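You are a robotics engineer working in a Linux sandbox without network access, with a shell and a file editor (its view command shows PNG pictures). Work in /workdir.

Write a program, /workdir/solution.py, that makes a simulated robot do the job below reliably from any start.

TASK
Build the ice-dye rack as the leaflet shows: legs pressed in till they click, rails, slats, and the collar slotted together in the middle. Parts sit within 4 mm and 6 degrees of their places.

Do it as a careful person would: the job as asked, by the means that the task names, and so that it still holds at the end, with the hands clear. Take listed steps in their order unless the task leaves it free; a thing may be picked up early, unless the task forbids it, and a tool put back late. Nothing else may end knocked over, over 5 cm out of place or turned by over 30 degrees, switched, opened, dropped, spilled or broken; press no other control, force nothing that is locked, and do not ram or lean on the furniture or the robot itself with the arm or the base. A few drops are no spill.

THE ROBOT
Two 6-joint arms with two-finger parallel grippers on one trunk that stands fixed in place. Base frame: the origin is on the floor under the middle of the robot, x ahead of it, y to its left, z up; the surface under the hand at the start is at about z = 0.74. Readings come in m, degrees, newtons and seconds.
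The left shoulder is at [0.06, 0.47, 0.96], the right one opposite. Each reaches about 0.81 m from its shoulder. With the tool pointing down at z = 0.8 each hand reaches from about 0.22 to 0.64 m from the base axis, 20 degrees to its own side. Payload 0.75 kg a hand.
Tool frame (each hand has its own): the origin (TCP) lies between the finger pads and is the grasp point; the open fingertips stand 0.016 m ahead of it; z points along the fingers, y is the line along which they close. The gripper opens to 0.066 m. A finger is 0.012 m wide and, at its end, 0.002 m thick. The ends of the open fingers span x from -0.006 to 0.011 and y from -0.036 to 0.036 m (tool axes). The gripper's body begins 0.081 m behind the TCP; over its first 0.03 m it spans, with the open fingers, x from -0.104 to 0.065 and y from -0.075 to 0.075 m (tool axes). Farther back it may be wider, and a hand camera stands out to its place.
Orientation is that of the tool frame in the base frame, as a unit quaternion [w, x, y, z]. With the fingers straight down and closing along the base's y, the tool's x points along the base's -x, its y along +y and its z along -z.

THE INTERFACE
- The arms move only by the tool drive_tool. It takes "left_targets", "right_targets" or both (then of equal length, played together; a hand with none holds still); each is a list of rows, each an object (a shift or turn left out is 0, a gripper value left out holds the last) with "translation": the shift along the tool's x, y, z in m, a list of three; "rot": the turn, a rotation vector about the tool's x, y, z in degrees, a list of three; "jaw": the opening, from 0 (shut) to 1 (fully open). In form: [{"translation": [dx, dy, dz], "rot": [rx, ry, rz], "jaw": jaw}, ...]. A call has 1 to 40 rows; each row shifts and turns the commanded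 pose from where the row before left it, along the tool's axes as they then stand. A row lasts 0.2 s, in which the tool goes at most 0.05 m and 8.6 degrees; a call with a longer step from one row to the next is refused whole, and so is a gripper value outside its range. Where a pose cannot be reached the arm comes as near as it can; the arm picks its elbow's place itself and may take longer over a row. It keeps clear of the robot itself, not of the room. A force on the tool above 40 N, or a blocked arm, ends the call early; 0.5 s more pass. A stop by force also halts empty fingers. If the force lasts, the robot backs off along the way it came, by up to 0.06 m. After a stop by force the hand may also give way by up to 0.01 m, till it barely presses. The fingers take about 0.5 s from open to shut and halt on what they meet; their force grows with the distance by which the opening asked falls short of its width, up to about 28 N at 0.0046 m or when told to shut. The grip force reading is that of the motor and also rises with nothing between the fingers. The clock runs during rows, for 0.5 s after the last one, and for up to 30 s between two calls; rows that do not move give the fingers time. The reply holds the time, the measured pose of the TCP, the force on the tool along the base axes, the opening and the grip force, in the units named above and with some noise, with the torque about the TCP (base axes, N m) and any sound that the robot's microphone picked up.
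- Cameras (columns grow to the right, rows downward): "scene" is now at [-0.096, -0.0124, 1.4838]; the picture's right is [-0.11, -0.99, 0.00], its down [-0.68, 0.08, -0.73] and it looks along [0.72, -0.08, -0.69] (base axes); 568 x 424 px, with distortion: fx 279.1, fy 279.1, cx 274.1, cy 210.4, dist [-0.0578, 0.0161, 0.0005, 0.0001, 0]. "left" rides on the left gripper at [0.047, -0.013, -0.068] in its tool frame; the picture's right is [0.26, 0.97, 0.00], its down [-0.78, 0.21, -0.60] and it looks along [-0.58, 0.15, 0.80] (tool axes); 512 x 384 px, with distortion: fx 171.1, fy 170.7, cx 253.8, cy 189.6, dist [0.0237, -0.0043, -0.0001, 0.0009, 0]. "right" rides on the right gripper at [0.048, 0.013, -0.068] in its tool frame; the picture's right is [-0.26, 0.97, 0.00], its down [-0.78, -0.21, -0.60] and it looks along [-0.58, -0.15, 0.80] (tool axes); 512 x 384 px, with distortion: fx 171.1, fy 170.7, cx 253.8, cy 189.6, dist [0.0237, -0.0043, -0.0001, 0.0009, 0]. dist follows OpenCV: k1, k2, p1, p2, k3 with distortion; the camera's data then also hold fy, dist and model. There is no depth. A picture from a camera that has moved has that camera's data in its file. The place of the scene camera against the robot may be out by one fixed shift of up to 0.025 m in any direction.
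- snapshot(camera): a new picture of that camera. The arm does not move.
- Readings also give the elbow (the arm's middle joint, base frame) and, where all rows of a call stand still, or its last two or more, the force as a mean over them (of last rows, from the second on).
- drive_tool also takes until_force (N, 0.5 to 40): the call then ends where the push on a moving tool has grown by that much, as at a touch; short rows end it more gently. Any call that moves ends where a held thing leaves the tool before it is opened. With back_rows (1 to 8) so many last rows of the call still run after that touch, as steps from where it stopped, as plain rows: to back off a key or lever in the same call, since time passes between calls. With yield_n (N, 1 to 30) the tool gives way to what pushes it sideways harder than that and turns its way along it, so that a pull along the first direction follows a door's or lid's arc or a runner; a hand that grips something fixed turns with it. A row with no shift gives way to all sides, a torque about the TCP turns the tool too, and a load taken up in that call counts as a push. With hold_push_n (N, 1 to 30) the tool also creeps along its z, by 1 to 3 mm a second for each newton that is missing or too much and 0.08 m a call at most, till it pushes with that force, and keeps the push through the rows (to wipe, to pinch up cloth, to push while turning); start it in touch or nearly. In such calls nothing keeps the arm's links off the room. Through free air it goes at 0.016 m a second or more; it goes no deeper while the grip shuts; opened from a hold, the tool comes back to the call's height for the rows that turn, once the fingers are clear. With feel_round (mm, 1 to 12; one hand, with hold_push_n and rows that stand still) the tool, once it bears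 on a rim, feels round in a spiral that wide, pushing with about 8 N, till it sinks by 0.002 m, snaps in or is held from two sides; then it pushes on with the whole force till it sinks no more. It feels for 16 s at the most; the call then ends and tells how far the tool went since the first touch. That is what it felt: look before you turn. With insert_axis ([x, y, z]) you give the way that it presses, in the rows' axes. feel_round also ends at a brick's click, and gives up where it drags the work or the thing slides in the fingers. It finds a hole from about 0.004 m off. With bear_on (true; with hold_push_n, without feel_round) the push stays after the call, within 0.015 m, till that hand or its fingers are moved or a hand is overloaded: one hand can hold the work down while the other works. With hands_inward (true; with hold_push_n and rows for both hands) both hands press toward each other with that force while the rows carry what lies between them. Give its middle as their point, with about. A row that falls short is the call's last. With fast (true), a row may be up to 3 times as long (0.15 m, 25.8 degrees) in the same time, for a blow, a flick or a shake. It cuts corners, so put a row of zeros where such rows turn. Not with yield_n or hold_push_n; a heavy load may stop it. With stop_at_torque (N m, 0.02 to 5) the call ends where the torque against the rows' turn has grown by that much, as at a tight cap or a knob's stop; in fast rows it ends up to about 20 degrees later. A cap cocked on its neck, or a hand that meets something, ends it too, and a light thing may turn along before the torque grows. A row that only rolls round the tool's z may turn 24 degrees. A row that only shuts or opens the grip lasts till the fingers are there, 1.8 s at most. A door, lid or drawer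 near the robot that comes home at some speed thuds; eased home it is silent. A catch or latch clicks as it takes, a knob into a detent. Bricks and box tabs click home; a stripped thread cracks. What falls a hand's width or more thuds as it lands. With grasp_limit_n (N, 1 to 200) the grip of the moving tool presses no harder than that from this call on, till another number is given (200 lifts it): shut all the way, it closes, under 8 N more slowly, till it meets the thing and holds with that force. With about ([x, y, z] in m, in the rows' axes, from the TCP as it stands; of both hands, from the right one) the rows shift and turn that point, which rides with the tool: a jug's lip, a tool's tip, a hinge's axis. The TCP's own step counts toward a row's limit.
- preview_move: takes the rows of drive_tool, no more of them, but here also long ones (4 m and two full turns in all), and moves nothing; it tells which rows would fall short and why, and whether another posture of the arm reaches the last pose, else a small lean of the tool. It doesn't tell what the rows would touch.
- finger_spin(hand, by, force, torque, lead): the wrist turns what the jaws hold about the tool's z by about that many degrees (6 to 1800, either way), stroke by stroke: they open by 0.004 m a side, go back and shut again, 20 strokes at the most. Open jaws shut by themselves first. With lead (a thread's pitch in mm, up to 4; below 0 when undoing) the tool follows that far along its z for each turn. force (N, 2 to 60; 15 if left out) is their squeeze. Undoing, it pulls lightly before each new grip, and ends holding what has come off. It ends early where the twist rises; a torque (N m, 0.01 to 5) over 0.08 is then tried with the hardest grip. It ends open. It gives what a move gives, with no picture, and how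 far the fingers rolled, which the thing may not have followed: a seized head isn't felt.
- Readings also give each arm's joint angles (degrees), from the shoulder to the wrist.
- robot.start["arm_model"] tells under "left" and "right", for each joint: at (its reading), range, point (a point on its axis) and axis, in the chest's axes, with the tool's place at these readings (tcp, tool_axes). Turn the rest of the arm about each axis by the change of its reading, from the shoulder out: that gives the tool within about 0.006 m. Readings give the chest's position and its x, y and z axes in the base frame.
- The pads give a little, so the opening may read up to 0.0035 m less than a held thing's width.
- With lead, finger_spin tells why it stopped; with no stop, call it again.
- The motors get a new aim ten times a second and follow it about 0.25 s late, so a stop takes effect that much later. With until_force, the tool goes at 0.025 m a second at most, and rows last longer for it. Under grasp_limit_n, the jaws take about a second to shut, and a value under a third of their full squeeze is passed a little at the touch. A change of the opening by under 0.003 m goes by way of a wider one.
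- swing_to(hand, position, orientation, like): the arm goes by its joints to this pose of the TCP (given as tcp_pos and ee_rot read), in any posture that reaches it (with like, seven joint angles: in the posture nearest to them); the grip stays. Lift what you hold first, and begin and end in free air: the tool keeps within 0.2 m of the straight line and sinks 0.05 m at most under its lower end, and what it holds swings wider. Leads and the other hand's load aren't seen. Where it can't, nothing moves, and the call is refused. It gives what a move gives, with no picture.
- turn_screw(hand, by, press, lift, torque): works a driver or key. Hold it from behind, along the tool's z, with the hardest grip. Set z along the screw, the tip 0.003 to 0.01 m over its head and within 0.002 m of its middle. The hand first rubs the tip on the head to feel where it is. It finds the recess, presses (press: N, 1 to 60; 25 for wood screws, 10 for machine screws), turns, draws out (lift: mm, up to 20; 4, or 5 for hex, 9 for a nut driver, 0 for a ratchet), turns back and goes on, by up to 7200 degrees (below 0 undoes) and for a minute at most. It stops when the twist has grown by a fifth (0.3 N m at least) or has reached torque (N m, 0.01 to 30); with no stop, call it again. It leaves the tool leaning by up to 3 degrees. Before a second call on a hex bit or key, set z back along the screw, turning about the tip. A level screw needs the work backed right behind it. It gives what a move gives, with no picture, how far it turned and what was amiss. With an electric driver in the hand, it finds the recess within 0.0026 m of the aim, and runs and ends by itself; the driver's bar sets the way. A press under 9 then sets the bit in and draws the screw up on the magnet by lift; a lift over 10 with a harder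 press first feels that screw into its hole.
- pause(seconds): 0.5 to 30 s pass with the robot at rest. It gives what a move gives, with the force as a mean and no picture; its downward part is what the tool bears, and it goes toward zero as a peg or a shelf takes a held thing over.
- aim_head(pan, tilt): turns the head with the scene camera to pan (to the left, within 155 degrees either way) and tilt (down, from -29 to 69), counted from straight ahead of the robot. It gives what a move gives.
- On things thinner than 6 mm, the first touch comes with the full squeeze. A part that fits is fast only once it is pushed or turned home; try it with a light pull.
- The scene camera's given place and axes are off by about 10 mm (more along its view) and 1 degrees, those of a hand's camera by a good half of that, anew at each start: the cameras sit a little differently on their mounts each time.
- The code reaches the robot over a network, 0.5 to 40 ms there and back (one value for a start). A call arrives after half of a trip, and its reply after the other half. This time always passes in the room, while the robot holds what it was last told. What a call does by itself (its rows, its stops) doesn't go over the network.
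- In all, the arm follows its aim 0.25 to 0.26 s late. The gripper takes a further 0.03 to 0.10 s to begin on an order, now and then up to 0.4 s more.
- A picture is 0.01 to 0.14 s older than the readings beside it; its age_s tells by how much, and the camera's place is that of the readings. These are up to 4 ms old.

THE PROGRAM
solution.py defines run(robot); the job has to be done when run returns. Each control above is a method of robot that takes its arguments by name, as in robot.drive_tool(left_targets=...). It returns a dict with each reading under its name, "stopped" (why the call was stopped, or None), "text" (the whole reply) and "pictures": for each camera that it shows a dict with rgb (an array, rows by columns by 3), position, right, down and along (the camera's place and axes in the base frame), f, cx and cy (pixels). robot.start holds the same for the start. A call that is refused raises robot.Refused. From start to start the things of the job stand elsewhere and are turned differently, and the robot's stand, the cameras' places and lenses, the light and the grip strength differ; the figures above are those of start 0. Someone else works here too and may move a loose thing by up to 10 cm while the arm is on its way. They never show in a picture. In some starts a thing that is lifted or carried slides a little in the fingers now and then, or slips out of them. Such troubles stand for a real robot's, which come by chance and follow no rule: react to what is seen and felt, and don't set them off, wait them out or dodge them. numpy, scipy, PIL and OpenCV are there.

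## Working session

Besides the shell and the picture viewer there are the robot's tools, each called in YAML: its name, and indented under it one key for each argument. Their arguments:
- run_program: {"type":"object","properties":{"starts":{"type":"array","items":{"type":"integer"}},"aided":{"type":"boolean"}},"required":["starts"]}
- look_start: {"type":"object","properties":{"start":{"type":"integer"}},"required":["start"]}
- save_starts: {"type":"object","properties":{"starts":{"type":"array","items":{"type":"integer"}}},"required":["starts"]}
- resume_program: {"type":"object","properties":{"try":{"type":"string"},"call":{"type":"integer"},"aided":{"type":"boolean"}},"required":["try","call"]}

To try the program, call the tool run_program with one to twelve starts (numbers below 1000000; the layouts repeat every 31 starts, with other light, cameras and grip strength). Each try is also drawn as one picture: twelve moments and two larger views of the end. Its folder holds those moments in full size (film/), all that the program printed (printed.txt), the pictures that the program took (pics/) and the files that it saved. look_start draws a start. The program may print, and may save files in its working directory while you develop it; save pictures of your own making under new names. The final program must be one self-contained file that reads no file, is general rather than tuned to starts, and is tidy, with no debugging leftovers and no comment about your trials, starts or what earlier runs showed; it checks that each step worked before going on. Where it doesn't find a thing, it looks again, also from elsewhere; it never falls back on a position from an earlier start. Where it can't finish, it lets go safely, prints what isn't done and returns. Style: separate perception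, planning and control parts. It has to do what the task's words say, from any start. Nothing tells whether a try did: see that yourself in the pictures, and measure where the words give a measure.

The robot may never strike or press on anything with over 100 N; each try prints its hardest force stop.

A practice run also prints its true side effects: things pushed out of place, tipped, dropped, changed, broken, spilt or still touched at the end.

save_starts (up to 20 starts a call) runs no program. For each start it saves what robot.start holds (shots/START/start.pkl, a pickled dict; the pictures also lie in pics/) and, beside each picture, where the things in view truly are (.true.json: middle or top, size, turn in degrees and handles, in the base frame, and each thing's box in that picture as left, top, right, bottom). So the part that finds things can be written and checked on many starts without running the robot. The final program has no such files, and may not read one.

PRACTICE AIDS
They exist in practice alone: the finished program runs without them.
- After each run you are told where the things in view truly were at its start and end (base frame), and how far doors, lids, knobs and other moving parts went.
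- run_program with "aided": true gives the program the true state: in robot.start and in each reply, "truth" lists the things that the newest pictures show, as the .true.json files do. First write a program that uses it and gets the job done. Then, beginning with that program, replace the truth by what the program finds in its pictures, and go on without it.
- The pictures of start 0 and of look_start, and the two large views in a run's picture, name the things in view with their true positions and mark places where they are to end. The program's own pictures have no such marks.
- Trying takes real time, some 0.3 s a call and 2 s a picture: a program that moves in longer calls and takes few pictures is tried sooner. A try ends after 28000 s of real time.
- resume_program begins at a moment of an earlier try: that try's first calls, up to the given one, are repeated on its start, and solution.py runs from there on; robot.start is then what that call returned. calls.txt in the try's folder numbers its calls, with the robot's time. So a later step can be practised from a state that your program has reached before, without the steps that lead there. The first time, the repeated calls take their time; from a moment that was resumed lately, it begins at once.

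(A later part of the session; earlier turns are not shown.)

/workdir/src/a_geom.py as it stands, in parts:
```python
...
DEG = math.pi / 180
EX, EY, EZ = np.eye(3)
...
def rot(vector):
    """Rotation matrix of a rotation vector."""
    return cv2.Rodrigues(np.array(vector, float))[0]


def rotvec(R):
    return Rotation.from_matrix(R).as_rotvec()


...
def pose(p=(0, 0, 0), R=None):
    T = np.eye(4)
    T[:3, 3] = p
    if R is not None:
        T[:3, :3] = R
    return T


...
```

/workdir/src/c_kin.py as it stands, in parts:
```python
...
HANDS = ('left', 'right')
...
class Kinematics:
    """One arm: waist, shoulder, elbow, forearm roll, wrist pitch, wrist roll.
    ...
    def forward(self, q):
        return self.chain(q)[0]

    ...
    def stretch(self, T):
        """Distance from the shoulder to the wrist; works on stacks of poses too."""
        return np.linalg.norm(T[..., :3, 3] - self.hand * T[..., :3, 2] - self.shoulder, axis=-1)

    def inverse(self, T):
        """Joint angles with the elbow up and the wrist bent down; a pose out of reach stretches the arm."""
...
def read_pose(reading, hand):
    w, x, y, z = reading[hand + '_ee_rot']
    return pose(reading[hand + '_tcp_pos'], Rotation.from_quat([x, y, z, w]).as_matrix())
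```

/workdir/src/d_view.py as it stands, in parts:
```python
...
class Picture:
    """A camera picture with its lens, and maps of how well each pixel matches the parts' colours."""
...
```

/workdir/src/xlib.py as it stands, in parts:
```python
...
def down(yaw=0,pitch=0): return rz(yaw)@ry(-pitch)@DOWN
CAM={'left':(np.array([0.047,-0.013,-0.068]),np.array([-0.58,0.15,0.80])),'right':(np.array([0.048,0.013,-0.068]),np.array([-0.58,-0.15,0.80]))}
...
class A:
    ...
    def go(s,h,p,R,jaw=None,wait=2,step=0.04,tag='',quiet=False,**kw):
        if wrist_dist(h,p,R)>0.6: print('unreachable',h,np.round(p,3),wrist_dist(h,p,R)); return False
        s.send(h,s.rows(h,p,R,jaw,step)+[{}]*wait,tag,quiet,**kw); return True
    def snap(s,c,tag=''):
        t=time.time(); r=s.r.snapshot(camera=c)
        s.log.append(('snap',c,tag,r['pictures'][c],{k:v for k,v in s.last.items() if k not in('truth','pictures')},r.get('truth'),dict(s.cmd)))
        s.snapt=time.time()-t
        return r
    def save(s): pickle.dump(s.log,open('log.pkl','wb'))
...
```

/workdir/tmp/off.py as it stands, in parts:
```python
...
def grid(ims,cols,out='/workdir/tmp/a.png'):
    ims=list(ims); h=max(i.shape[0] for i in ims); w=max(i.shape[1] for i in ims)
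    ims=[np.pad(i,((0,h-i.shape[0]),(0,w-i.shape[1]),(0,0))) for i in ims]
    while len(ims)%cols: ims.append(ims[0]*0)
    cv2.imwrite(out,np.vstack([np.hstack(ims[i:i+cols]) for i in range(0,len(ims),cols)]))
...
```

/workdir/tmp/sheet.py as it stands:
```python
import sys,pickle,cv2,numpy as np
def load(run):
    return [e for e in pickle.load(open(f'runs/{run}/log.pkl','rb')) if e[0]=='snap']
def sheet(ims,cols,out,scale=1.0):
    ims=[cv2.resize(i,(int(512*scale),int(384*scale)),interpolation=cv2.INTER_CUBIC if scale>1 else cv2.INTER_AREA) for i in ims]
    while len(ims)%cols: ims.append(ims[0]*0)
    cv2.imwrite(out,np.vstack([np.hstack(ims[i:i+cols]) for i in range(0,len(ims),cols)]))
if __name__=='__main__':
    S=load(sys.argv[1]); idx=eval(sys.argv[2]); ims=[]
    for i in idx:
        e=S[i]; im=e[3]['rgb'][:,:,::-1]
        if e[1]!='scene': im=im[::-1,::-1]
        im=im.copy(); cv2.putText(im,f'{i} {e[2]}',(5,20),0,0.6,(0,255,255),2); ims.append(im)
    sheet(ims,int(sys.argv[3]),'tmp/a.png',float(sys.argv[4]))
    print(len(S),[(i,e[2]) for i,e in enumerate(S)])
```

View /workdir/tmp/a.png

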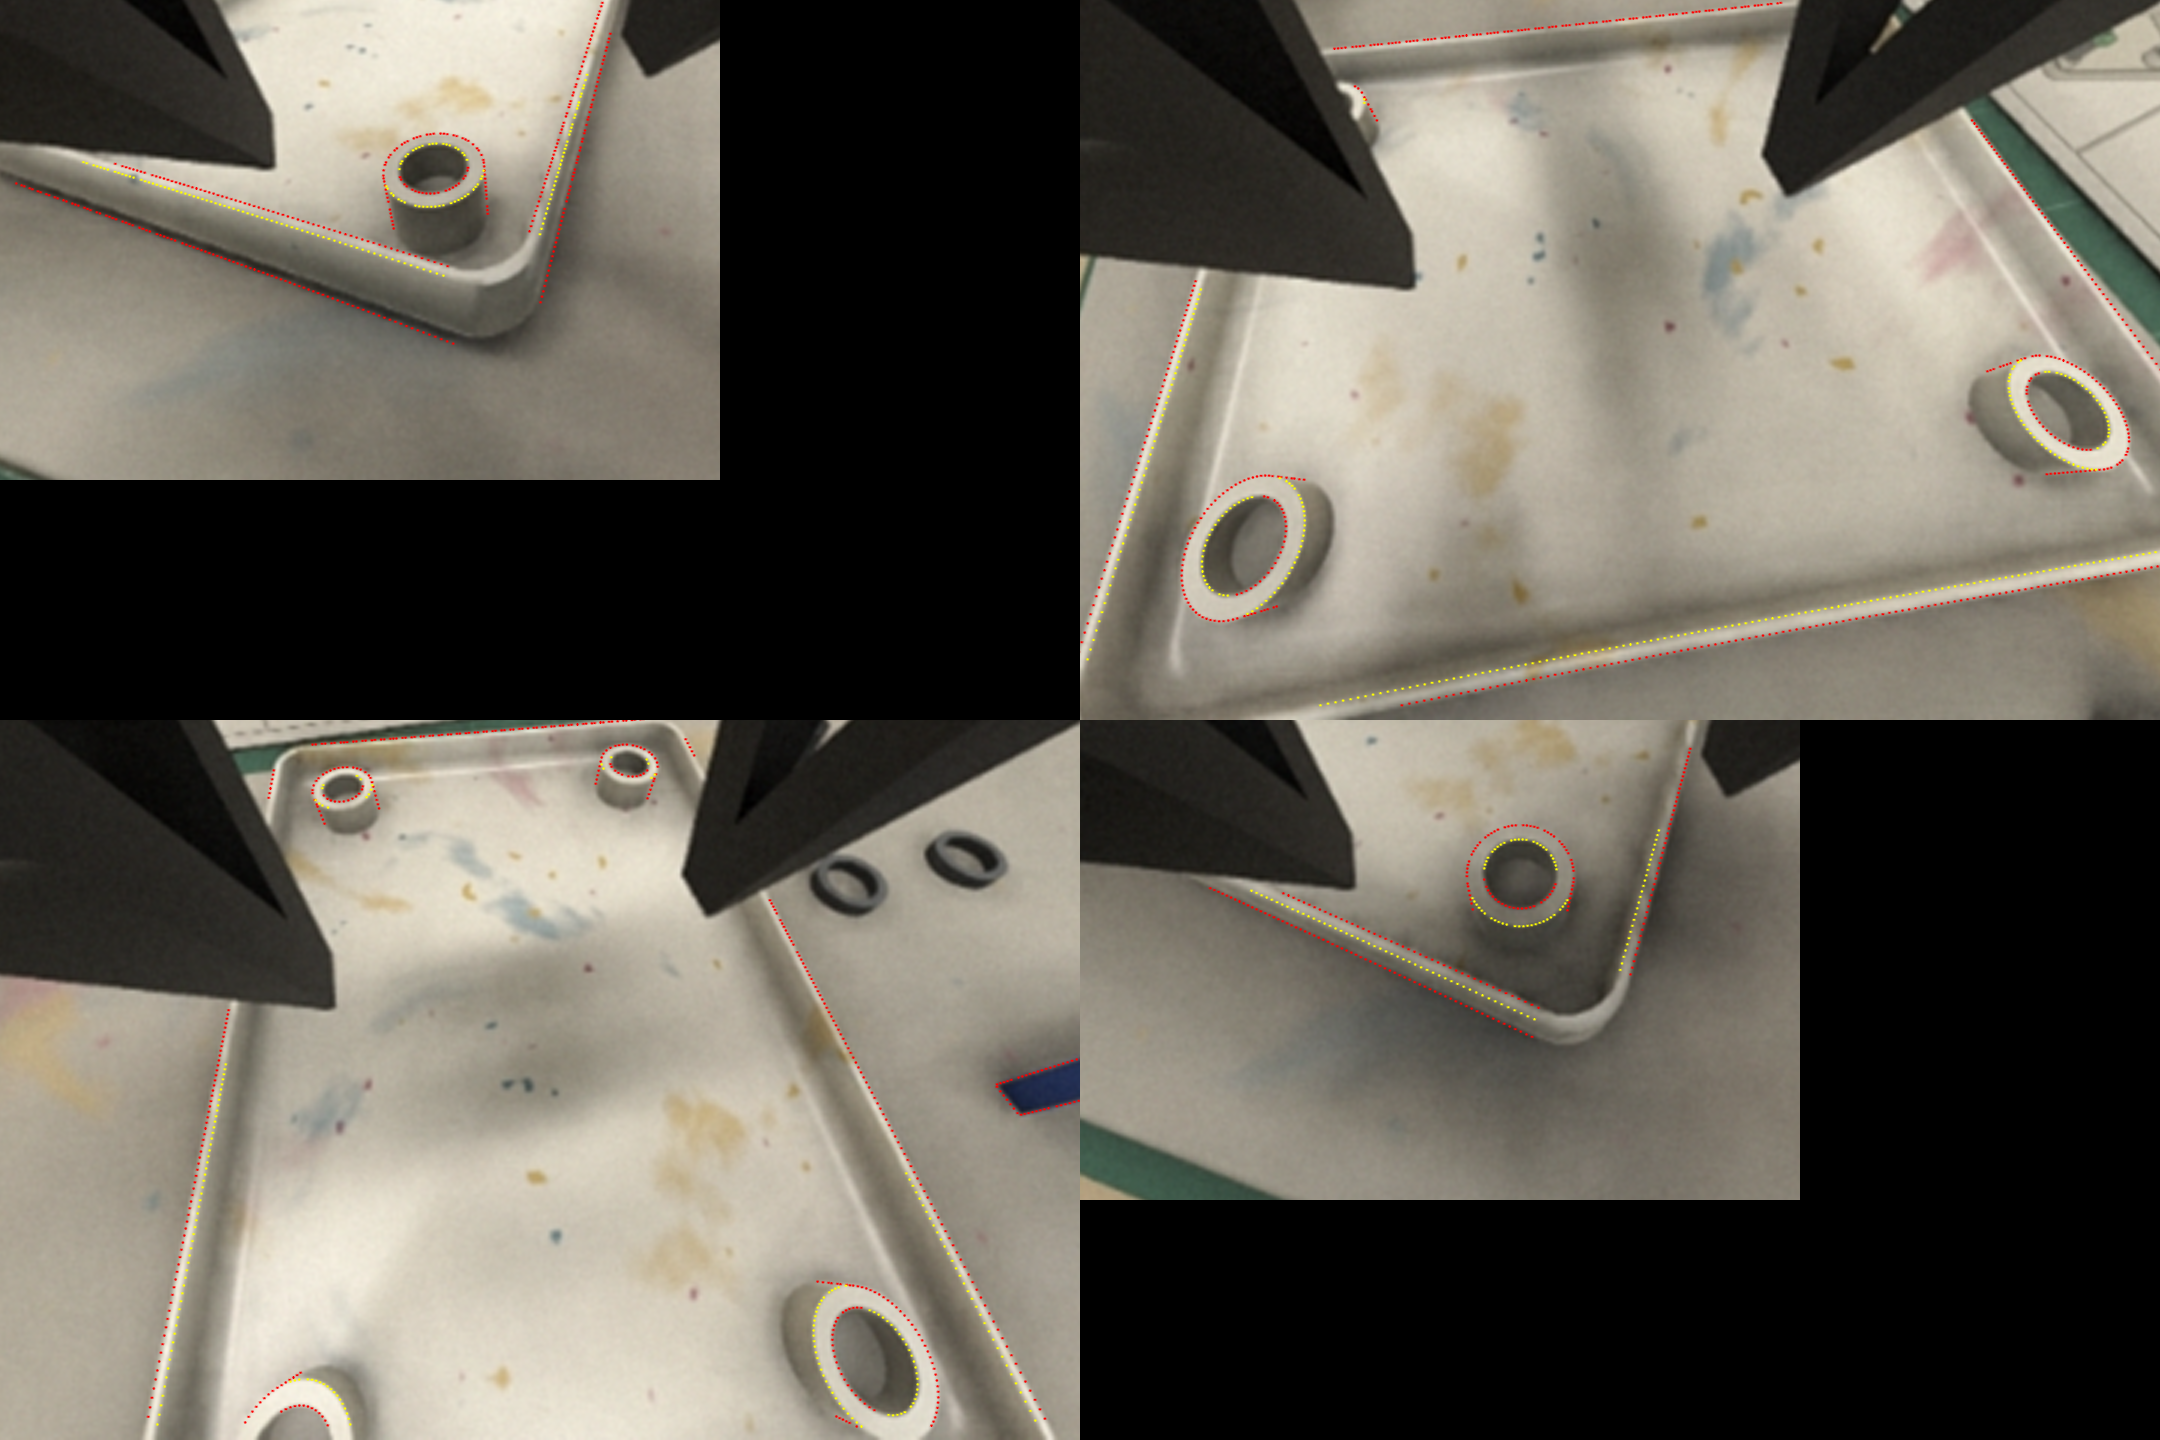

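```bash
cd /workdir
cat > tmp/t2.py <<'E'
exec(open('/workdir/tmp/off.py').read())
out={h:[] for h in HANDS}
for s in range(31):
    d=pickle.load(open(f'shots/{s}/start.pkl','rb'))
    for h in HANDS:
        p=Picture(d['pictures'][h]); E=inv(read_pose(d,h))@p.given; out[h].append(np.r_[E[:3,3]*1000,rotvec(E[:3,:3])/DEG,p.focal,p.centre,p.dist[:2]*100])
    if s<6: print(d['pictures']['scene']['f'],d['pictures']['scene']['position'],d['pictures']['scene']['rgb'].shape,d['pictures']['left']['rgb'].shape,out['left'][-1])
for h in HANDS: print(np.mean(out[h],0),'\n',np.std(out[h],0))
L=pickle.load(open('runs/005_start13/log.pkl','rb')); S=[e for e in L if e[0]=='snap']
ims=[S[i][3]['rgb'] for i in (15,17,18)]+[pickle.load(open(f'shots/{s}/start.pkl','rb'))['pictures']['right']['rgb'] for s in (1,2,3)]
grid([cv2.resize((255*(i[::-1,::-1,::-1]/255.)**0.45).astype(np.uint8),None,fx=1.2,fy=1.2) for i in ims],3)
E
python3 tmp/t2.py
```

```text
279.1 [-0.1  -0.01  1.48] (424, 568, 3) (384, 512, 3) [ 46.44 -12.16 -67.73 -31.12 -23.92  72.51 171.1  170.7  253.8  189.6    2.37  -0.43]
294.1 [-0.12 -0.02  1.46] (424, 568, 3) (384, 512, 3) [ 48.51 -13.34 -67.78 -31.2  -23.91  72.49 171.1  170.7  253.8  189.6    2.37  -0.43]
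315.8 [-0.1   0.01  1.48] (424, 568, 3) (384, 512, 3) [ 47.64 -11.46 -67.81 -31.19 -24.04  72.53 171.1  170.7  253.8  189.6    2.37  -0.43]
273.5 [-0.09  0.    1.49] (424, 568, 3) (384, 512, 3) [ 46.73 -11.61 -67.65 -31.3  -23.97  72.33 171.1  170.7  253.8  189.6    2.37  -0.43]
236.5 [-0.1  -0.01  1.47] (424, 568, 3) (384, 512, 3) [ 48.11 -11.92 -67.74 -31.16 -23.87  72.53 171.1  170.7  253.8  189.6    2.37  -0.43]
307.2 [-0.1   0.    1.48] (424, 568, 3) (384, 512, 3) [ 46.88 -13.65 -67.73 -31.21 -23.9   72.39 171.1  170.7  253.8  189.6    2.37  -0.43]
[ 47.46 -12.56 -67.72 -31.17 -23.95  72.44 171.1  170.7  253.8  189.6    2.37  -0.43] 
 [0.85 0.92 0.24 0.08 0.07 0.08 0.   0.   0.   0.   0.   0.  ]
[ 47.56  12.54 -67.76 -25.67 -33.34 100.81 171.1  170.7  253.8  189.6    2.37  -0.43] 
 [0.41 0.33 0.13 0.08 0.08 0.08 0.   0.   0.   0.   0.   0.  ]
```

View /workdir/tmp/a.png

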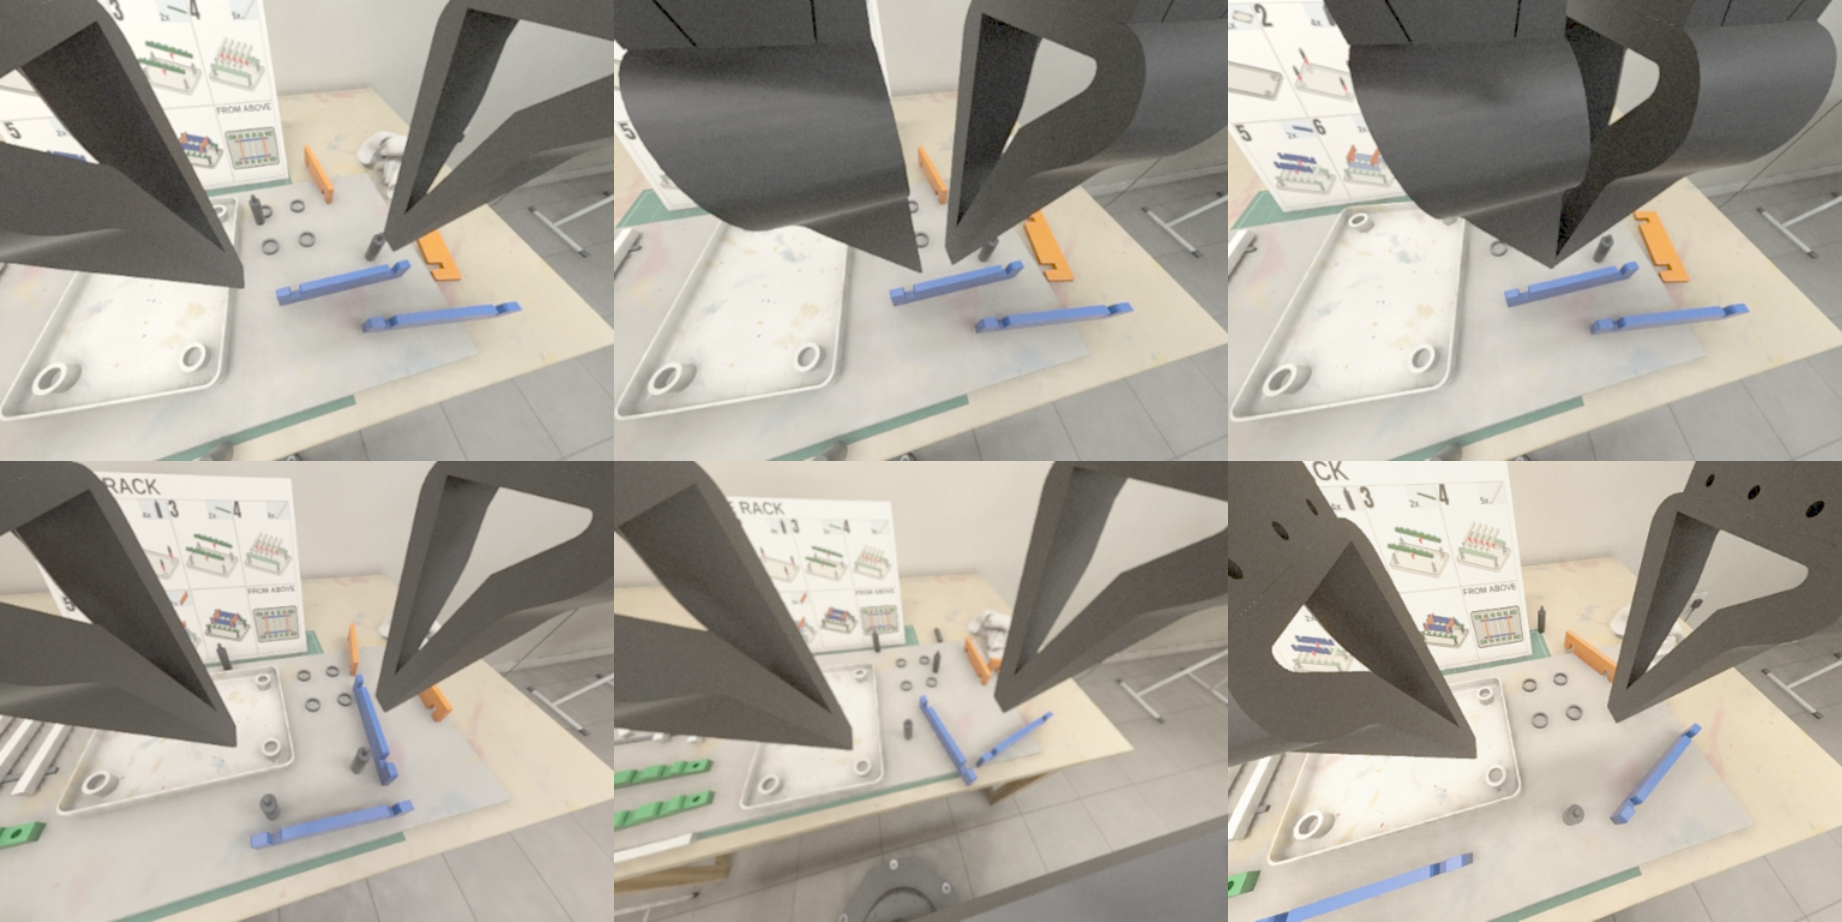

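```bash
cd /workdir; cat src/a_geom.py src/c_kin.py src/xlib.py > solution.py; cat >> solution.py <<'E'
def run(robot):
    a=A(robot); rng=np.random.default_rng(int(robot.start['right_tcp_pos'][0]*1e4))
    K={h:Kinematics(robot.start,h) for h in HANDS}
    for h,sg in(('left',1),('right',-1)):
        a.go(h,[0.3,0.42*sg,1.0],down(),quiet=True)
    for h,sg in(('left',1),('right',-1)):
        for j in (1,0.7,0.45,0.25,0.1):
            a.go(h,[0.40,0.2*sg,0.9],down(0,-10),jaw=j,wait=4,quiet=True); a.snap(h,'jaw')
        n=0
        while n<16:
            p=np.array([rng.uniform(0.28,0.6),sg*rng.uniform(-0.05,0.42),rng.uniform(0.86,0.93)])
            R=down(rng.uniform(-110,110)-sg*40,0)@rot(EY*rng.uniform(-35,20)*DEG)
            T=pose(p,R); q=K[h].inverse(T)
            if K[h].stretch(T)>0.59 or abs(q[5])>160*DEG or q[4]<20*DEG: continue
            c,al=CAM[h]; o=p+R@c; d=R@al; hit=o+d*(0.75-o[2])/d[2]
            if not(0.33<hit[0]<0.62 and abs(hit[1])<0.33): continue
            rv=Rot.from_matrix(a.cmd[h][1].T@R).as_rotvec()
            q0=K[h].inverse(pose(a.cmd[h][0],a.cmd[h][1]))
            if np.abs(q-q0).max()>150*DEG: continue
            a.go(h,p,R,jaw=1,wait=3,quiet=True); a.snap(h,'view'); n+=1
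            if n in(5,12):
                for off in [0.4,0.8,1.2,1.6,2.0,2.0,1.2,0.6,0,-0.4,-0.8,-1.2,-1.6,-2,-2.4,-2.8,-2.8,-2,-1.2,-0.6,0,0.4,0.8,1.2]:
                    Tc=K[h].forward(q+off*DEG*np.array([0.5,1,-0.8,0.6,0.7,0.6]))
                    a.go(h,Tc[:3,3],Tc[:3,:3],wait=0,quiet=True); a.log[-1]+=('hyst',)
                    if off in(2.0,-2.8): a.snap(h,'hyst')
        a.go(h,[0.3,0.42*sg,1.0],down(),quiet=True)
    a.save()
E
```

```text
(no output)
```

run_program:
  starts: [3,4,9]
  aided: true

```text
start 3: the program ran to its end; ended at 187 s after 200 calls; force stops 0; side effects: none; picture: runs/006_start3/film.png
truly, at the start (base frame, m): drip pan middle [0.477, -0.035, 0.761], turned -90.0 degrees; notched rail middle [0.31, 0.287, 0.76], turned 86.0 degrees; notched rail middle [0.372, 0.24, 0.76], turned -90.0 degrees; rack slat middle [0.507, 0.335, 0.761], turned -90.0 degrees; rack slat middle [0.507, 0.29, 0.761], turned -90.0 degrees; rack slat middle [0.507, 0.245, 0.761], turned -90.0 degrees; rack slat middle [0.507, 0.2, 0.761], turned -90.0 degrees; rack slat middle [0.507, 0.155, 0.761], turned -90.0 degrees; long collar wall middle [0.332, -0.011, 0.769], turned 90.0 degrees; short collar wall middle [0.586, -0.349, 0.769], turned -155.0 degrees; long collar wall middle [0.363, -0.353, 0.769], turned -64.0 degrees; short collar wall middle [0.474, -0.406, 0.769], turned -70.0 degrees; rack leg middle [0.546, -0.429, 0.781], turned 169.0 degrees; rack leg middle [0.292, 0.005, 0.781], turned 145.0 degrees; rack leg middle [0.341, -0.221, 0.781], turned 4.0 degrees; rack leg middle [0.716, -0.285, 0.772], turned -81.0 degrees
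truly, at the end (base frame, m): drip pan middle [0.477, -0.035, 0.761], turned -90.0 degrees; notched rail middle [0.31, 0.287, 0.76], turned 86.0 degrees; notched rail middle [0.372, 0.24, 0.76], turned -90.0 degrees; rack slat middle [0.507, 0.335, 0.761], turned -90.0 degrees; rack slat middle [0.507, 0.29, 0.761], turned -90.0 degrees; rack slat middle [0.507, 0.245, 0.761], turned -90.0 degrees; rack slat middle [0.507, 0.2, 0.761], turned -90.0 degrees; rack slat middle [0.507, 0.155, 0.761], turned -90.0 degrees; long collar wall middle [0.332, -0.011, 0.769], turned 90.0 degrees; short collar wall middle [0.586, -0.349, 0.769], turned -155.0 degrees; long collar wall middle [0.363, -0.353, 0.769], turned -64.0 degrees; short collar wall middle [0.474, -0.406, 0.769], turned -70.0 degrees; rack leg middle [0.546, -0.429, 0.781], turned 169.0 degrees; rack leg middle [0.292, 0.005, 0.781], turned 145.0 degrees; rack leg middle [0.341, -0.221, 0.781], turned 4.0 degrees; rack leg middle [0.716, -0.285, 0.772], turned -81.0 degrees

start 4: the program ran to its end; ended at 195 s after 200 calls; force stops 0; side effects: none; picture: runs/006_start4/film.png
truly, at the start (base frame, m): drip pan middle [0.551, -0.012, 0.761], turned -87.0 degrees; notched rail middle [0.367, 0.29, 0.76], turned -90.0 degrees; notched rail middle [0.422, 0.29, 0.76], turned -90.0 degrees; rack slat middle [0.557, 0.385, 0.761], turned -90.0 degrees; rack slat middle [0.557, 0.34, 0.761], turned -90.0 degrees; rack slat middle [0.557, 0.295, 0.761], turned -90.0 degrees; rack slat middle [0.557, 0.25, 0.761], turned -90.0 degrees; rack slat middle [0.557, 0.205, 0.761], turned -90.0 degrees; long collar wall middle [0.328, -0.308, 0.769], turned -78.0 degrees; short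 collar wall middle [0.56, -0.348, 0.769], turned 162.0 degrees; long collar wall middle [0.442, -0.26, 0.769], turned -90.0 degrees; short collar wall middle [0.412, -0.359, 0.769], turned 90.0 degrees; rack leg middle [0.38, -0.362, 0.781], turned 159.0 degrees; rack leg middle [0.405, -0.086, 0.781], turned 179.0 degrees; rack leg middle [0.562, -0.404, 0.772], turned -37.0 degrees; rack leg middle [0.49, -0.297, 0.781], turned 61.0 degrees
truly, at the end (base frame, m): drip pan middle [0.551, -0.012, 0.761], turned -87.0 degrees; notched rail middle [0.367, 0.29, 0.76], turned -90.0 degrees; notched rail middle [0.422, 0.29, 0.76], turned -90.0 degrees; rack slat middle [0.557, 0.385, 0.761], turned -90.0 degrees; rack slat middle [0.557, 0.34, 0.761], turned -90.0 degrees; rack slat middle [0.557, 0.295, 0.761], turned -90.0 degrees; rack slat middle [0.557, 0.25, 0.761], turned -90.0 degrees; rack slat middle [0.557, 0.205, 0.761], turned -90.0 degrees; long collar wall middle [0.328, -0.308, 0.769], turned -78.0 degrees; short collar wall middle [0.56, -0.348, 0.769], turned 162.0 degrees; long collar wall middle [0.442, -0.26, 0.769], turned -90.0 degrees; short collar wall middle [0.412, -0.359, 0.769], turned 90.0 degrees; rack leg middle [0.38, -0.362, 0.781], turned 159.0 degrees; rack leg middle [0.405, -0.086, 0.781], turned 179.0 degrees; rack leg middle [0.562, -0.404, 0.772], turned -37.0 degrees; rack leg middle [0.49, -0.297, 0.781], turned 61.0 degrees

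start 9: the program ran to its end; ended at 184 s after 200 calls; force stops 0; side effects: airer is still touched; picture: runs/006_start9/film.png
truly, at the start (base frame, m): drip pan middle [0.477, -0.135, 0.761], turned -90.0 degrees; notched rail middle [0.328, 0.04, 0.76], turned 93.0 degrees; notched rail middle [0.372, 0.14, 0.76], turned -90.0 degrees; rack slat middle [0.507, 0.235, 0.761], turned -90.0 degrees; rack slat middle [0.507, 0.19, 0.761], turned -90.0 degrees; rack slat middle [0.507, 0.145, 0.761], turned -90.0 degrees; rack slat middle [0.507, 0.1, 0.761], turned -90.0 degrees; rack slat middle [0.507, 0.055, 0.761], turned -90.0 degrees; long collar wall middle [0.315, -0.407, 0.769], turned -104.0 degrees; short collar wall middle [0.517, -0.44, 0.769], turned -180.0 degrees; long collar wall middle [0.392, -0.41, 0.769], turned -90.0 degrees; short collar wall middle [0.474, -0.536, 0.769], turned 118.0 degrees; rack leg middle [0.617, -0.233, 0.781], turned 8.0 degrees; rack leg middle [0.328, -0.127, 0.781], turned -133.0 degrees; rack leg middle [0.604, -0.281, 0.781], turned 9.0 degrees; rack leg middle [0.298, -0.213, 0.781], turned 113.0 degrees
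truly, at the end (base frame, m): drip pan middle [0.477, -0.135, 0.761], turned -90.0 degrees; notched rail middle [0.328, 0.04, 0.76], turned 93.0 degrees; notched rail middle [0.372, 0.14, 0.76], turned -90.0 degrees; rack slat middle [0.507, 0.235, 0.761], turned -90.0 degrees; rack slat middle [0.507, 0.19, 0.761], turned -90.0 degrees; rack slat middle [0.507, 0.145, 0.761], turned -90.0 degrees; rack slat middle [0.507, 0.1, 0.761], turned -90.0 degrees; rack slat middle [0.507, 0.055, 0.761], turned -90.0 degrees; long collar wall middle [0.315, -0.407, 0.769], turned -104.0 degrees; short collar wall middle [0.517, -0.44, 0.769], turned -180.0 degrees; long collar wall middle [0.392, -0.41, 0.769], turned -90.0 degrees; short collar wall middle [0.474, -0.536, 0.769], turned 118.0 degrees; rack leg middle [0.617, -0.233, 0.781], turned 8.0 degrees; rack leg middle [0.328, -0.127, 0.781], turned -133.0 degrees; rack leg middle [0.604, -0.281, 0.781], turned 9.0 degrees; rack leg middle [0.298, -0.213, 0.781], turned 113.0 degrees
```

```bash
ls /workdir/runs
```

```text
003_start1
004_start1
005_start13
006_start3
006_start4
006_start9
```

```bash
cd /workdir; ls runs/006_start9/film; python3 -c "
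import cv2,glob,numpy as np
f=sorted(glob.glob('runs/006_start9/film/*.png'))
a=cv2.imread(f[-1]); b=cv2.imread('shots/9/pics/000_scene.png'); c=cv2.imread('shots/6/pics/000_scene.png'); print(a.shape)
cv2.imwrite('tmp/a.png',np.hstack([cv2.resize(a,(568,424)),b,c]))"
```

```text
00_0s.png
01_18s.png
02_29s.png
03_45s.png
04_59s.png
05_75s.png
06_87s.png
07_107s.png
08_121s.png
09_145s.png
10_162s.png
11_184s.png
(400, 640, 3)
```

View /workdir/tmp/a.png

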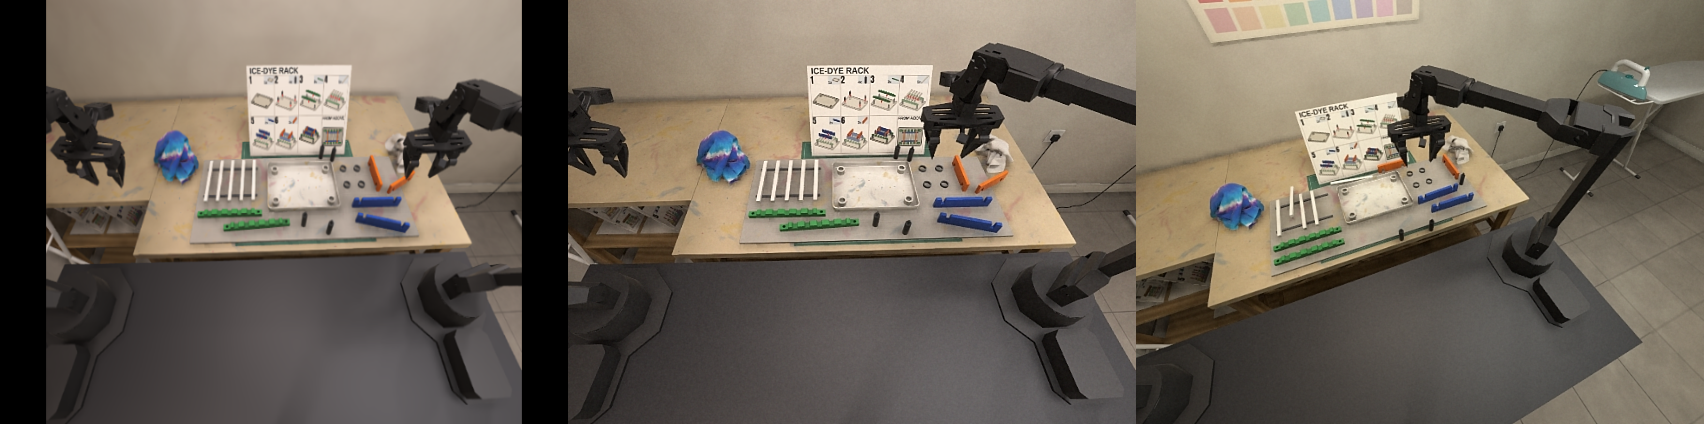

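```bash
cd /workdir; cat src/xlib.py > solution.py; cat >> solution.py <<'E'
def run(robot):
    a=A(robot)
    for pan,tilt in((70,35),(130,35),(-80,35)):
        a.last=robot.aim_head(pan=pan,tilt=tilt); a.snap('scene')
    a.last=robot.aim_head(pan=90,tilt=35)
    a.go('left',[0.3,0.42,1.0],down()); a.snap('scene')
    a.save()
E
```

```text
(no output)
```

run_program:
  starts: [9]

```text
start 9: the program ran to its end; ended at 11 s after 9 calls; force stops 0; side effects: none; picture: runs/007_start9/film.png
truly, at the start (base frame, m): drip pan middle [0.477, -0.135, 0.761], turned -90.0 degrees; notched rail middle [0.328, 0.04, 0.76], turned 93.0 degrees; notched rail middle [0.372, 0.14, 0.76], turned -90.0 degrees; rack slat middle [0.507, 0.235, 0.761], turned -90.0 degrees; rack slat middle [0.507, 0.19, 0.761], turned -90.0 degrees; rack slat middle [0.507, 0.145, 0.761], turned -90.0 degrees; rack slat middle [0.507, 0.1, 0.761], turned -90.0 degrees; rack slat middle [0.507, 0.055, 0.761], turned -90.0 degrees; long collar wall middle [0.315, -0.407, 0.769], turned -104.0 degrees; short collar wall middle [0.517, -0.44, 0.769], turned -180.0 degrees; long collar wall middle [0.392, -0.41, 0.769], turned -90.0 degrees; short collar wall middle [0.474, -0.536, 0.769], turned 118.0 degrees; rack leg middle [0.617, -0.233, 0.781], turned 8.0 degrees; rack leg middle [0.328, -0.127, 0.781], turned -133.0 degrees; rack leg middle [0.604, -0.281, 0.781], turned 9.0 degrees; rack leg middle [0.298, -0.213, 0.781], turned 113.0 degrees
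truly, at the end (base frame, m): drip pan middle [0.477, -0.135, 0.761], turned -90.0 degrees; notched rail middle [0.328, 0.04, 0.76], turned 93.0 degrees; notched rail middle [0.372, 0.14, 0.76], turned -90.0 degrees; rack slat middle [0.507, 0.235, 0.761], turned -90.0 degrees; rack slat middle [0.507, 0.19, 0.761], turned -90.0 degrees; rack slat middle [0.507, 0.145, 0.761], turned -90.0 degrees; rack slat middle [0.507, 0.1, 0.761], turned -90.0 degrees; rack slat middle [0.507, 0.055, 0.761], turned -90.0 degrees; long collar wall middle [0.315, -0.407, 0.769], turned -104.0 degrees; short collar wall middle [0.517, -0.44, 0.769], turned -180.0 degrees; long collar wall middle [0.392, -0.41, 0.769], turned -90.0 degrees; short collar wall middle [0.474, -0.536, 0.769], turned 118.0 degrees; rack leg middle [0.617, -0.233, 0.781], turned 8.0 degrees; rack leg middle [0.328, -0.127, 0.781], turned -133.0 degrees; rack leg middle [0.604, -0.281, 0.781], turned 9.0 degrees; rack leg middle [0.298, -0.213, 0.781], turned 113.0 degrees
 l [0.3  0.42 1.  ] err [0.1 0.7 4.3] [-0.1 -0.7  0. ]  F [0.5, 0.3, 3.4] t 11.3 real 1.0
```

```bash
cd /workdir; python3 tmp/sheet.py 007_start9 "[0,1,2,3]" 2 1.3
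```

```text
4 [(0, ''), (1, ''), (2, ''), (3, '')]
```

View /workdir/tmp/a.png

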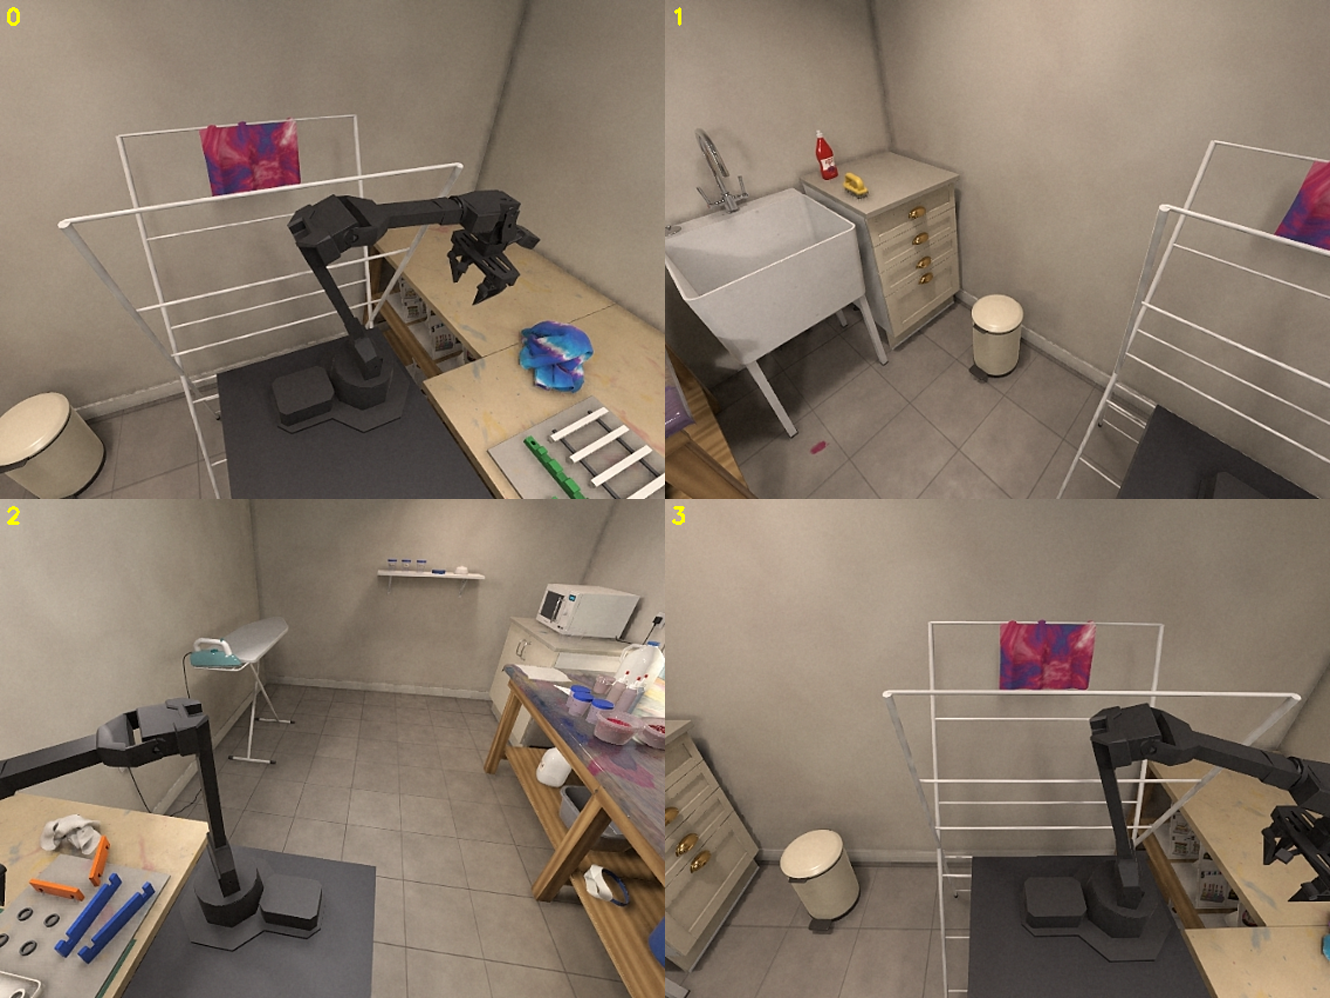

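```bash
cd /workdir; cat > tmp/j2.py <<'E'
exec(open('/workdir/tmp/off.py').read())
import matplotlib
E
python3 -c "import matplotlib; print(matplotlib.__version__)"; cat > tmp/j2.py <<'E'
exec(open('/workdir/tmp/off.py').read())
L=pickle.load(open('runs/006_start9/log.pkl','rb'))
st=L[0][1]; K={h:Kinematics(st,h) for h in HANDS}
for e in L:
    if e[0]=='move' and len(e)==5 and e[1]=='left':
        h=e[1]; T=read_pose(e[4],h); q=K[h].inverse(T); qc=K[h].inverse(pose(e[2],e[3]))
        if np.abs(qc-q).max()>2.2*DEG or e[4]['left_elbow'][1]>0.45: print(h[0],(q/DEG).round(0),'cmd-q',((qc-q)/DEG).round(1),e[4]['left_elbow'],e[4]['stopped'],e[4]['left_ft_force'])
L=pickle.load(open('runs/006_start4/log.pkl','rb'))
n=0
for i,e in enumerate(L):
    if e[0]=='move' and len(e)==6:
        h=e[1]; T=read_pose(e[4],h); q=K[h].inverse(T); qc=K[h].inverse(pose(e[2],e[3]))
        if n%24==0: q0=q; print(h,q/DEG)
        n+=1
        if n<=24 or n>72: print('   cmd',(qc-q0)/DEG,' q',(q-q0)/DEG,e[4][h+'_ft_force'])
E
python3 tmp/j2.py
```

```text
l [-12. -21. 122.   0.  78. -12.] cmd-q [-0.   0.5  0.5 -0.1 -0.3  0. ] [0.01, 0.4802, 1.262] None [0.1, 0.2, 2.5]
l [-55.  30.  90.   8.  39. -16.] cmd-q [-0.1 -2.2 -0.3 -0.8 -0.1  0.4] [0.175, 0.3041, 1.189] None [3.7, -4.6, -2.1]
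l [-39. -10. 140.  -3.  23.   5.] cmd-q [ 0.1 -1.4  0.3 -0.6 -0.5  0.2] [0.066, 0.4651, 1.266] None [4.8, -4.7, -2.2]
l [-50.  28.  86. -15.  66. -98.] cmd-q [ 0.  -2.3  0.1 -0.4 -0.1 -0.2] [0.1839, 0.3209, 1.1961] None [4.5, -6.3, -0.8]
l [-12. -19. 123.  -0.  78. -12.] cmd-q [ 0.  -1.5 -0.3  0.   0.   0. ] [0.021, 0.4781, 1.263] None [2.1, -0.7, -3.5]
left [-15.31  35.04  75.6  -10.11  68.98  88.87]
   cmd [ 0.02  0.53 -0.94  0.87  0.57 -0.67]  q [0. 0. 0. 0. 0. 0.] [-7.2, 1.7, 0.2]
   cmd [ 0.22  0.93 -1.26  1.11  0.85 -0.43]  q [ 0.24  0.37 -0.56  0.06  0.47  0.09] [-6.7, 2.9, -0.2]
   cmd [ 0.42  1.33 -1.58  1.35  1.13 -0.19]  q [ 0.45  0.65 -0.85  0.13  0.76  0.16] [-6.4, 1.5, 0.3]
   cmd [ 0.62  1.73 -1.9   1.59  1.41  0.05]  q [ 0.44  1.28 -1.41  0.78  1.12  0.39] [-6.9, 1.3, -0.2]
   cmd [ 0.82  2.13 -2.22  1.83  1.69  0.29]  q [ 0.66  1.83 -2.07  0.9   1.76  0.51] [-8.5, 1.3, 0.5]
   cmd [ 0.82  2.13 -2.22  1.83  1.69  0.29]  q [ 0.67  1.87 -2.14  0.91  1.79  0.51] [-7.7, 0.9, -0.2]
   cmd [ 0.42  1.33 -1.58  1.35  1.13 -0.19]  q [ 0.59  1.82 -2.11  0.9   1.8   0.44] [-4.3, 0.9, 0.4]
   cmd [ 0.12  0.73 -1.1   0.99  0.71 -0.55]  q [ 0.37  1.91 -1.89  0.34  1.54  0.13] [4.5, 0.1, 0.5]
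   cmd [-0.18  0.13 -0.62  0.63  0.29 -0.91]  q [ 0.1   1.82 -1.16  0.01  1.05 -0.26] [7.2, -1.6, -0.6]
   cmd [-0.38 -0.27 -0.3   0.39  0.01 -1.15]  q [-0.12  1.87 -0.67 -0.29  0.36 -0.43] [8.6, -2.5, -1.4]
   cmd [-0.58 -0.67  0.02  0.15 -0.27 -1.39]  q [-0.42  1.32 -0.44 -0.33  0.35 -1.06] [9.1, -2.1, -2.2]
   cmd [-0.78 -1.07  0.34 -0.09 -0.55 -1.63]  q [-0.7   1.07 -0.28 -0.38  0.16 -1.15] [7.9, -2.0, -1.1]
   cmd [-0.98 -1.47  0.66 -0.33 -0.83 -1.87]  q [-0.82  0.52  0.23 -0.51 -0.19 -1.53] [8.6, -1.9, -1.7]
   cmd [-1.18 -1.87  0.98 -0.57 -1.11 -2.11]  q [-0.94  0.31  0.23 -1.17 -0.28 -1.65] [8.2, -2.5, -1.8]
   cmd [-1.38 -2.27  1.3  -0.81 -1.39 -2.35]  q [-1.15  0.01  0.55 -1.32 -0.5  -1.71] [8.7, -2.7, -0.9]
   cmd [-1.58 -2.67  1.62 -1.05 -1.67 -2.59]  q [-1.42 -0.32  0.67 -1.53 -0.63 -1.99] [9.4, -1.4, -1.3]
   cmd [-1.58 -2.67  1.62 -1.05 -1.67 -2.59]  q [-1.43 -0.71  1.15 -1.58 -1.01 -2.34] [8.8, -2.0, -1.2]
   cmd [-1.18 -1.87  0.98 -0.57 -1.11 -2.11]  q [-1.33 -0.73  1.23 -1.57 -1.21 -2.13] [6.4, -2.6, -0.3]
   cmd [-0.78 -1.07  0.34 -0.09 -0.55 -1.63]  q [-0.89 -0.7   0.59 -1.02 -0.24 -1.48] [-4.7, 1.4, -1.5]
   cmd [-0.48 -0.47 -0.14  0.27 -0.13 -1.27]  q [-0.58 -0.7   0.36 -0.65 -0.04 -0.77] [-5.3, 2.1, 0.1]
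   cmd [-0.18  0.13 -0.62  0.63  0.29 -0.91]  q [-0.38 -0.43 -0.3  -0.27  0.43 -0.7 ] [-7.5, 1.6, 0.0]
   cmd [ 0.02  0.53 -0.94  0.87  0.57 -0.67]  q [-0.09  0.18 -0.74 -0.16  0.66 -0.46] [-6.6, 1.5, -0.9]
   cmd [ 0.22  0.93 -1.26  1.11  0.85 -0.43]  q [-0.03  0.45 -0.99  0.41  0.97 -0.29] [-7.8, 1.4, 0.3]
   cmd [ 0.42  1.33 -1.58  1.35  1.13 -0.19]  q [ 0.37  0.85 -1.23  0.36  1.21  0.21] [-5.9, 1.8, -0.4]
left [-22.89  15.14 100.68  -2.32  77.26  -7.08]
right [ 23.82  39.29  59.32   0.63  83.16 -79.75]
right [51.2  22.78 90.64  5.05 68.19 87.94]
   cmd [ 0.14 -1.36  0.5   0.41 -0.29  0.1 ]  q [0. 0. 0. 0. 0. 0.] [4.7, 5.8, -0.8]
   cmd [ 0.35 -0.96  0.18  0.65 -0.01  0.34]  q [ 0.16 -0.11  0.17  0.32  0.15  0.55] [-1.4, -1.9, -2.1]
   cmd [ 0.55 -0.56 -0.14  0.89  0.27  0.58]  q [ 0.46 -0.11  0.15  0.33  0.13  0.85] [-0.3, -1.0, -1.2]
   cmd [ 0.75 -0.16 -0.46  1.13  0.55  0.82]  q [ 0.59 -0.08  0.03  0.79  0.37  0.82] [-2.5, -3.9, -1.0]
   cmd [ 0.95  0.24 -0.78  1.37  0.83  1.06]  q [ 0.84 -0.04 -0.35  0.74  0.8   1.12] [-2.9, -5.1, -1.2]
   cmd [ 0.95  0.24 -0.78  1.37  0.83  1.06]  q [ 0.84 -0.1  -0.31  0.79  0.7   1.1 ] [-3.4, -4.8, -0.7]
   cmd [ 0.55 -0.56 -0.14  0.89  0.27  0.58]  q [ 0.67 -0.08 -0.34  0.78  0.73  0.93] [-0.1, 2.2, 0.4]
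   cmd [ 0.24 -1.16  0.34  0.53 -0.15  0.22]  q [ 0.3  -0.07 -0.32  0.58  0.55  0.63] [2.8, 3.6, 0.6]
   cmd [-0.06 -1.76  0.82  0.17 -0.57 -0.14]  q [-0.01 -0.17  0.21  0.17 -0.1  -0.04] [4.2, 6.8, -1.1]
   cmd [-0.26 -2.16  1.14 -0.07 -0.85 -0.38]  q [-0.11 -0.55  0.58 -0.14 -0.32 -0.18] [4.1, 6.0, 0.4]
   cmd [-0.46 -2.56  1.46 -0.31 -1.13 -0.62]  q [-0.39 -1.18  1.29 -0.21 -1.13 -0.57] [3.2, 4.5, -0.8]
   cmd [-0.66 -2.96  1.78 -0.55 -1.41 -0.86]  q [-0.45 -1.54  1.59 -0.68 -1.24 -0.48] [3.9, 6.8, 0.7]
   cmd [-0.86 -3.36  2.1  -0.79 -1.69 -1.1 ]  q [-0.82 -1.67  1.69 -0.64 -1.3  -0.73] [3.7, 5.1, -0.3]
   cmd [-1.06 -3.76  2.42 -1.03 -1.97 -1.34]  q [-0.99 -1.95  1.63 -1.02 -1.31 -1.24] [5.7, 6.6, -0.7]
   cmd [-1.26 -4.16  2.74 -1.27 -2.25 -1.58]  q [-1.17 -2.22  1.81 -1.32 -1.45 -1.2 ] [4.2, 5.5, -1.0]
   cmd [-1.46 -4.56  3.06 -1.51 -2.53 -1.82]  q [-1.31 -2.79  2.29 -1.69 -1.74 -1.17] [5.2, 7.0, -1.0]
   cmd [-1.46 -4.56  3.06 -1.51 -2.53 -1.82]  q [-1.32 -2.83  2.35 -1.69 -1.76 -1.18] [4.3, 5.7, 0.4]
   cmd [-1.06 -3.76  2.42 -1.03 -1.97 -1.34]  q [-1.34 -2.82  2.33 -1.29 -1.73 -1.25] [3.3, 2.5, -0.3]
   cmd [-0.66 -2.96  1.78 -0.55 -1.41 -0.86]  q [-0.94 -2.84  2.4  -0.9  -1.78 -1.  ] [-2.3, -3.9, -2.2]
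   cmd [-0.36 -2.36  1.3  -0.19 -0.99 -0.5 ]  q [-0.71 -2.86  1.87 -0.42 -1.18 -0.81] [-4.2, -6.0, -2.1]
   cmd [-0.06 -1.76  0.82  0.17 -0.57 -0.14]  q [-0.31 -2.38  1.27 -0.33 -0.7  -0.02] [-4.5, -5.4, -0.8]
   cmd [ 0.14 -1.36  0.5   0.41 -0.29  0.1 ]  q [ 0.02 -1.99  0.92 -0.19 -0.47  0.23] [-2.7, -5.8, -0.6]
   cmd [ 0.35 -0.96  0.18  0.65 -0.01  0.34]  q [ 0.22 -1.48  0.56  0.19 -0.26  0.32] [-3.5, -4.3, -1.0]
   cmd [ 0.55 -0.56 -0.14  0.89  0.27  0.58]  q [ 0.27 -1.22  0.37  0.57  0.04  0.34] [-3.1, -5.6, -0.4]Traceback (most recent call last):
  File "<string>", line 1, in <module>
    import matplotlib; print(matplotlib.__version__)
    ^^^^^^^^^^^^^^^^^
ModuleNotFoundError: No module named 'matplotlib'
```

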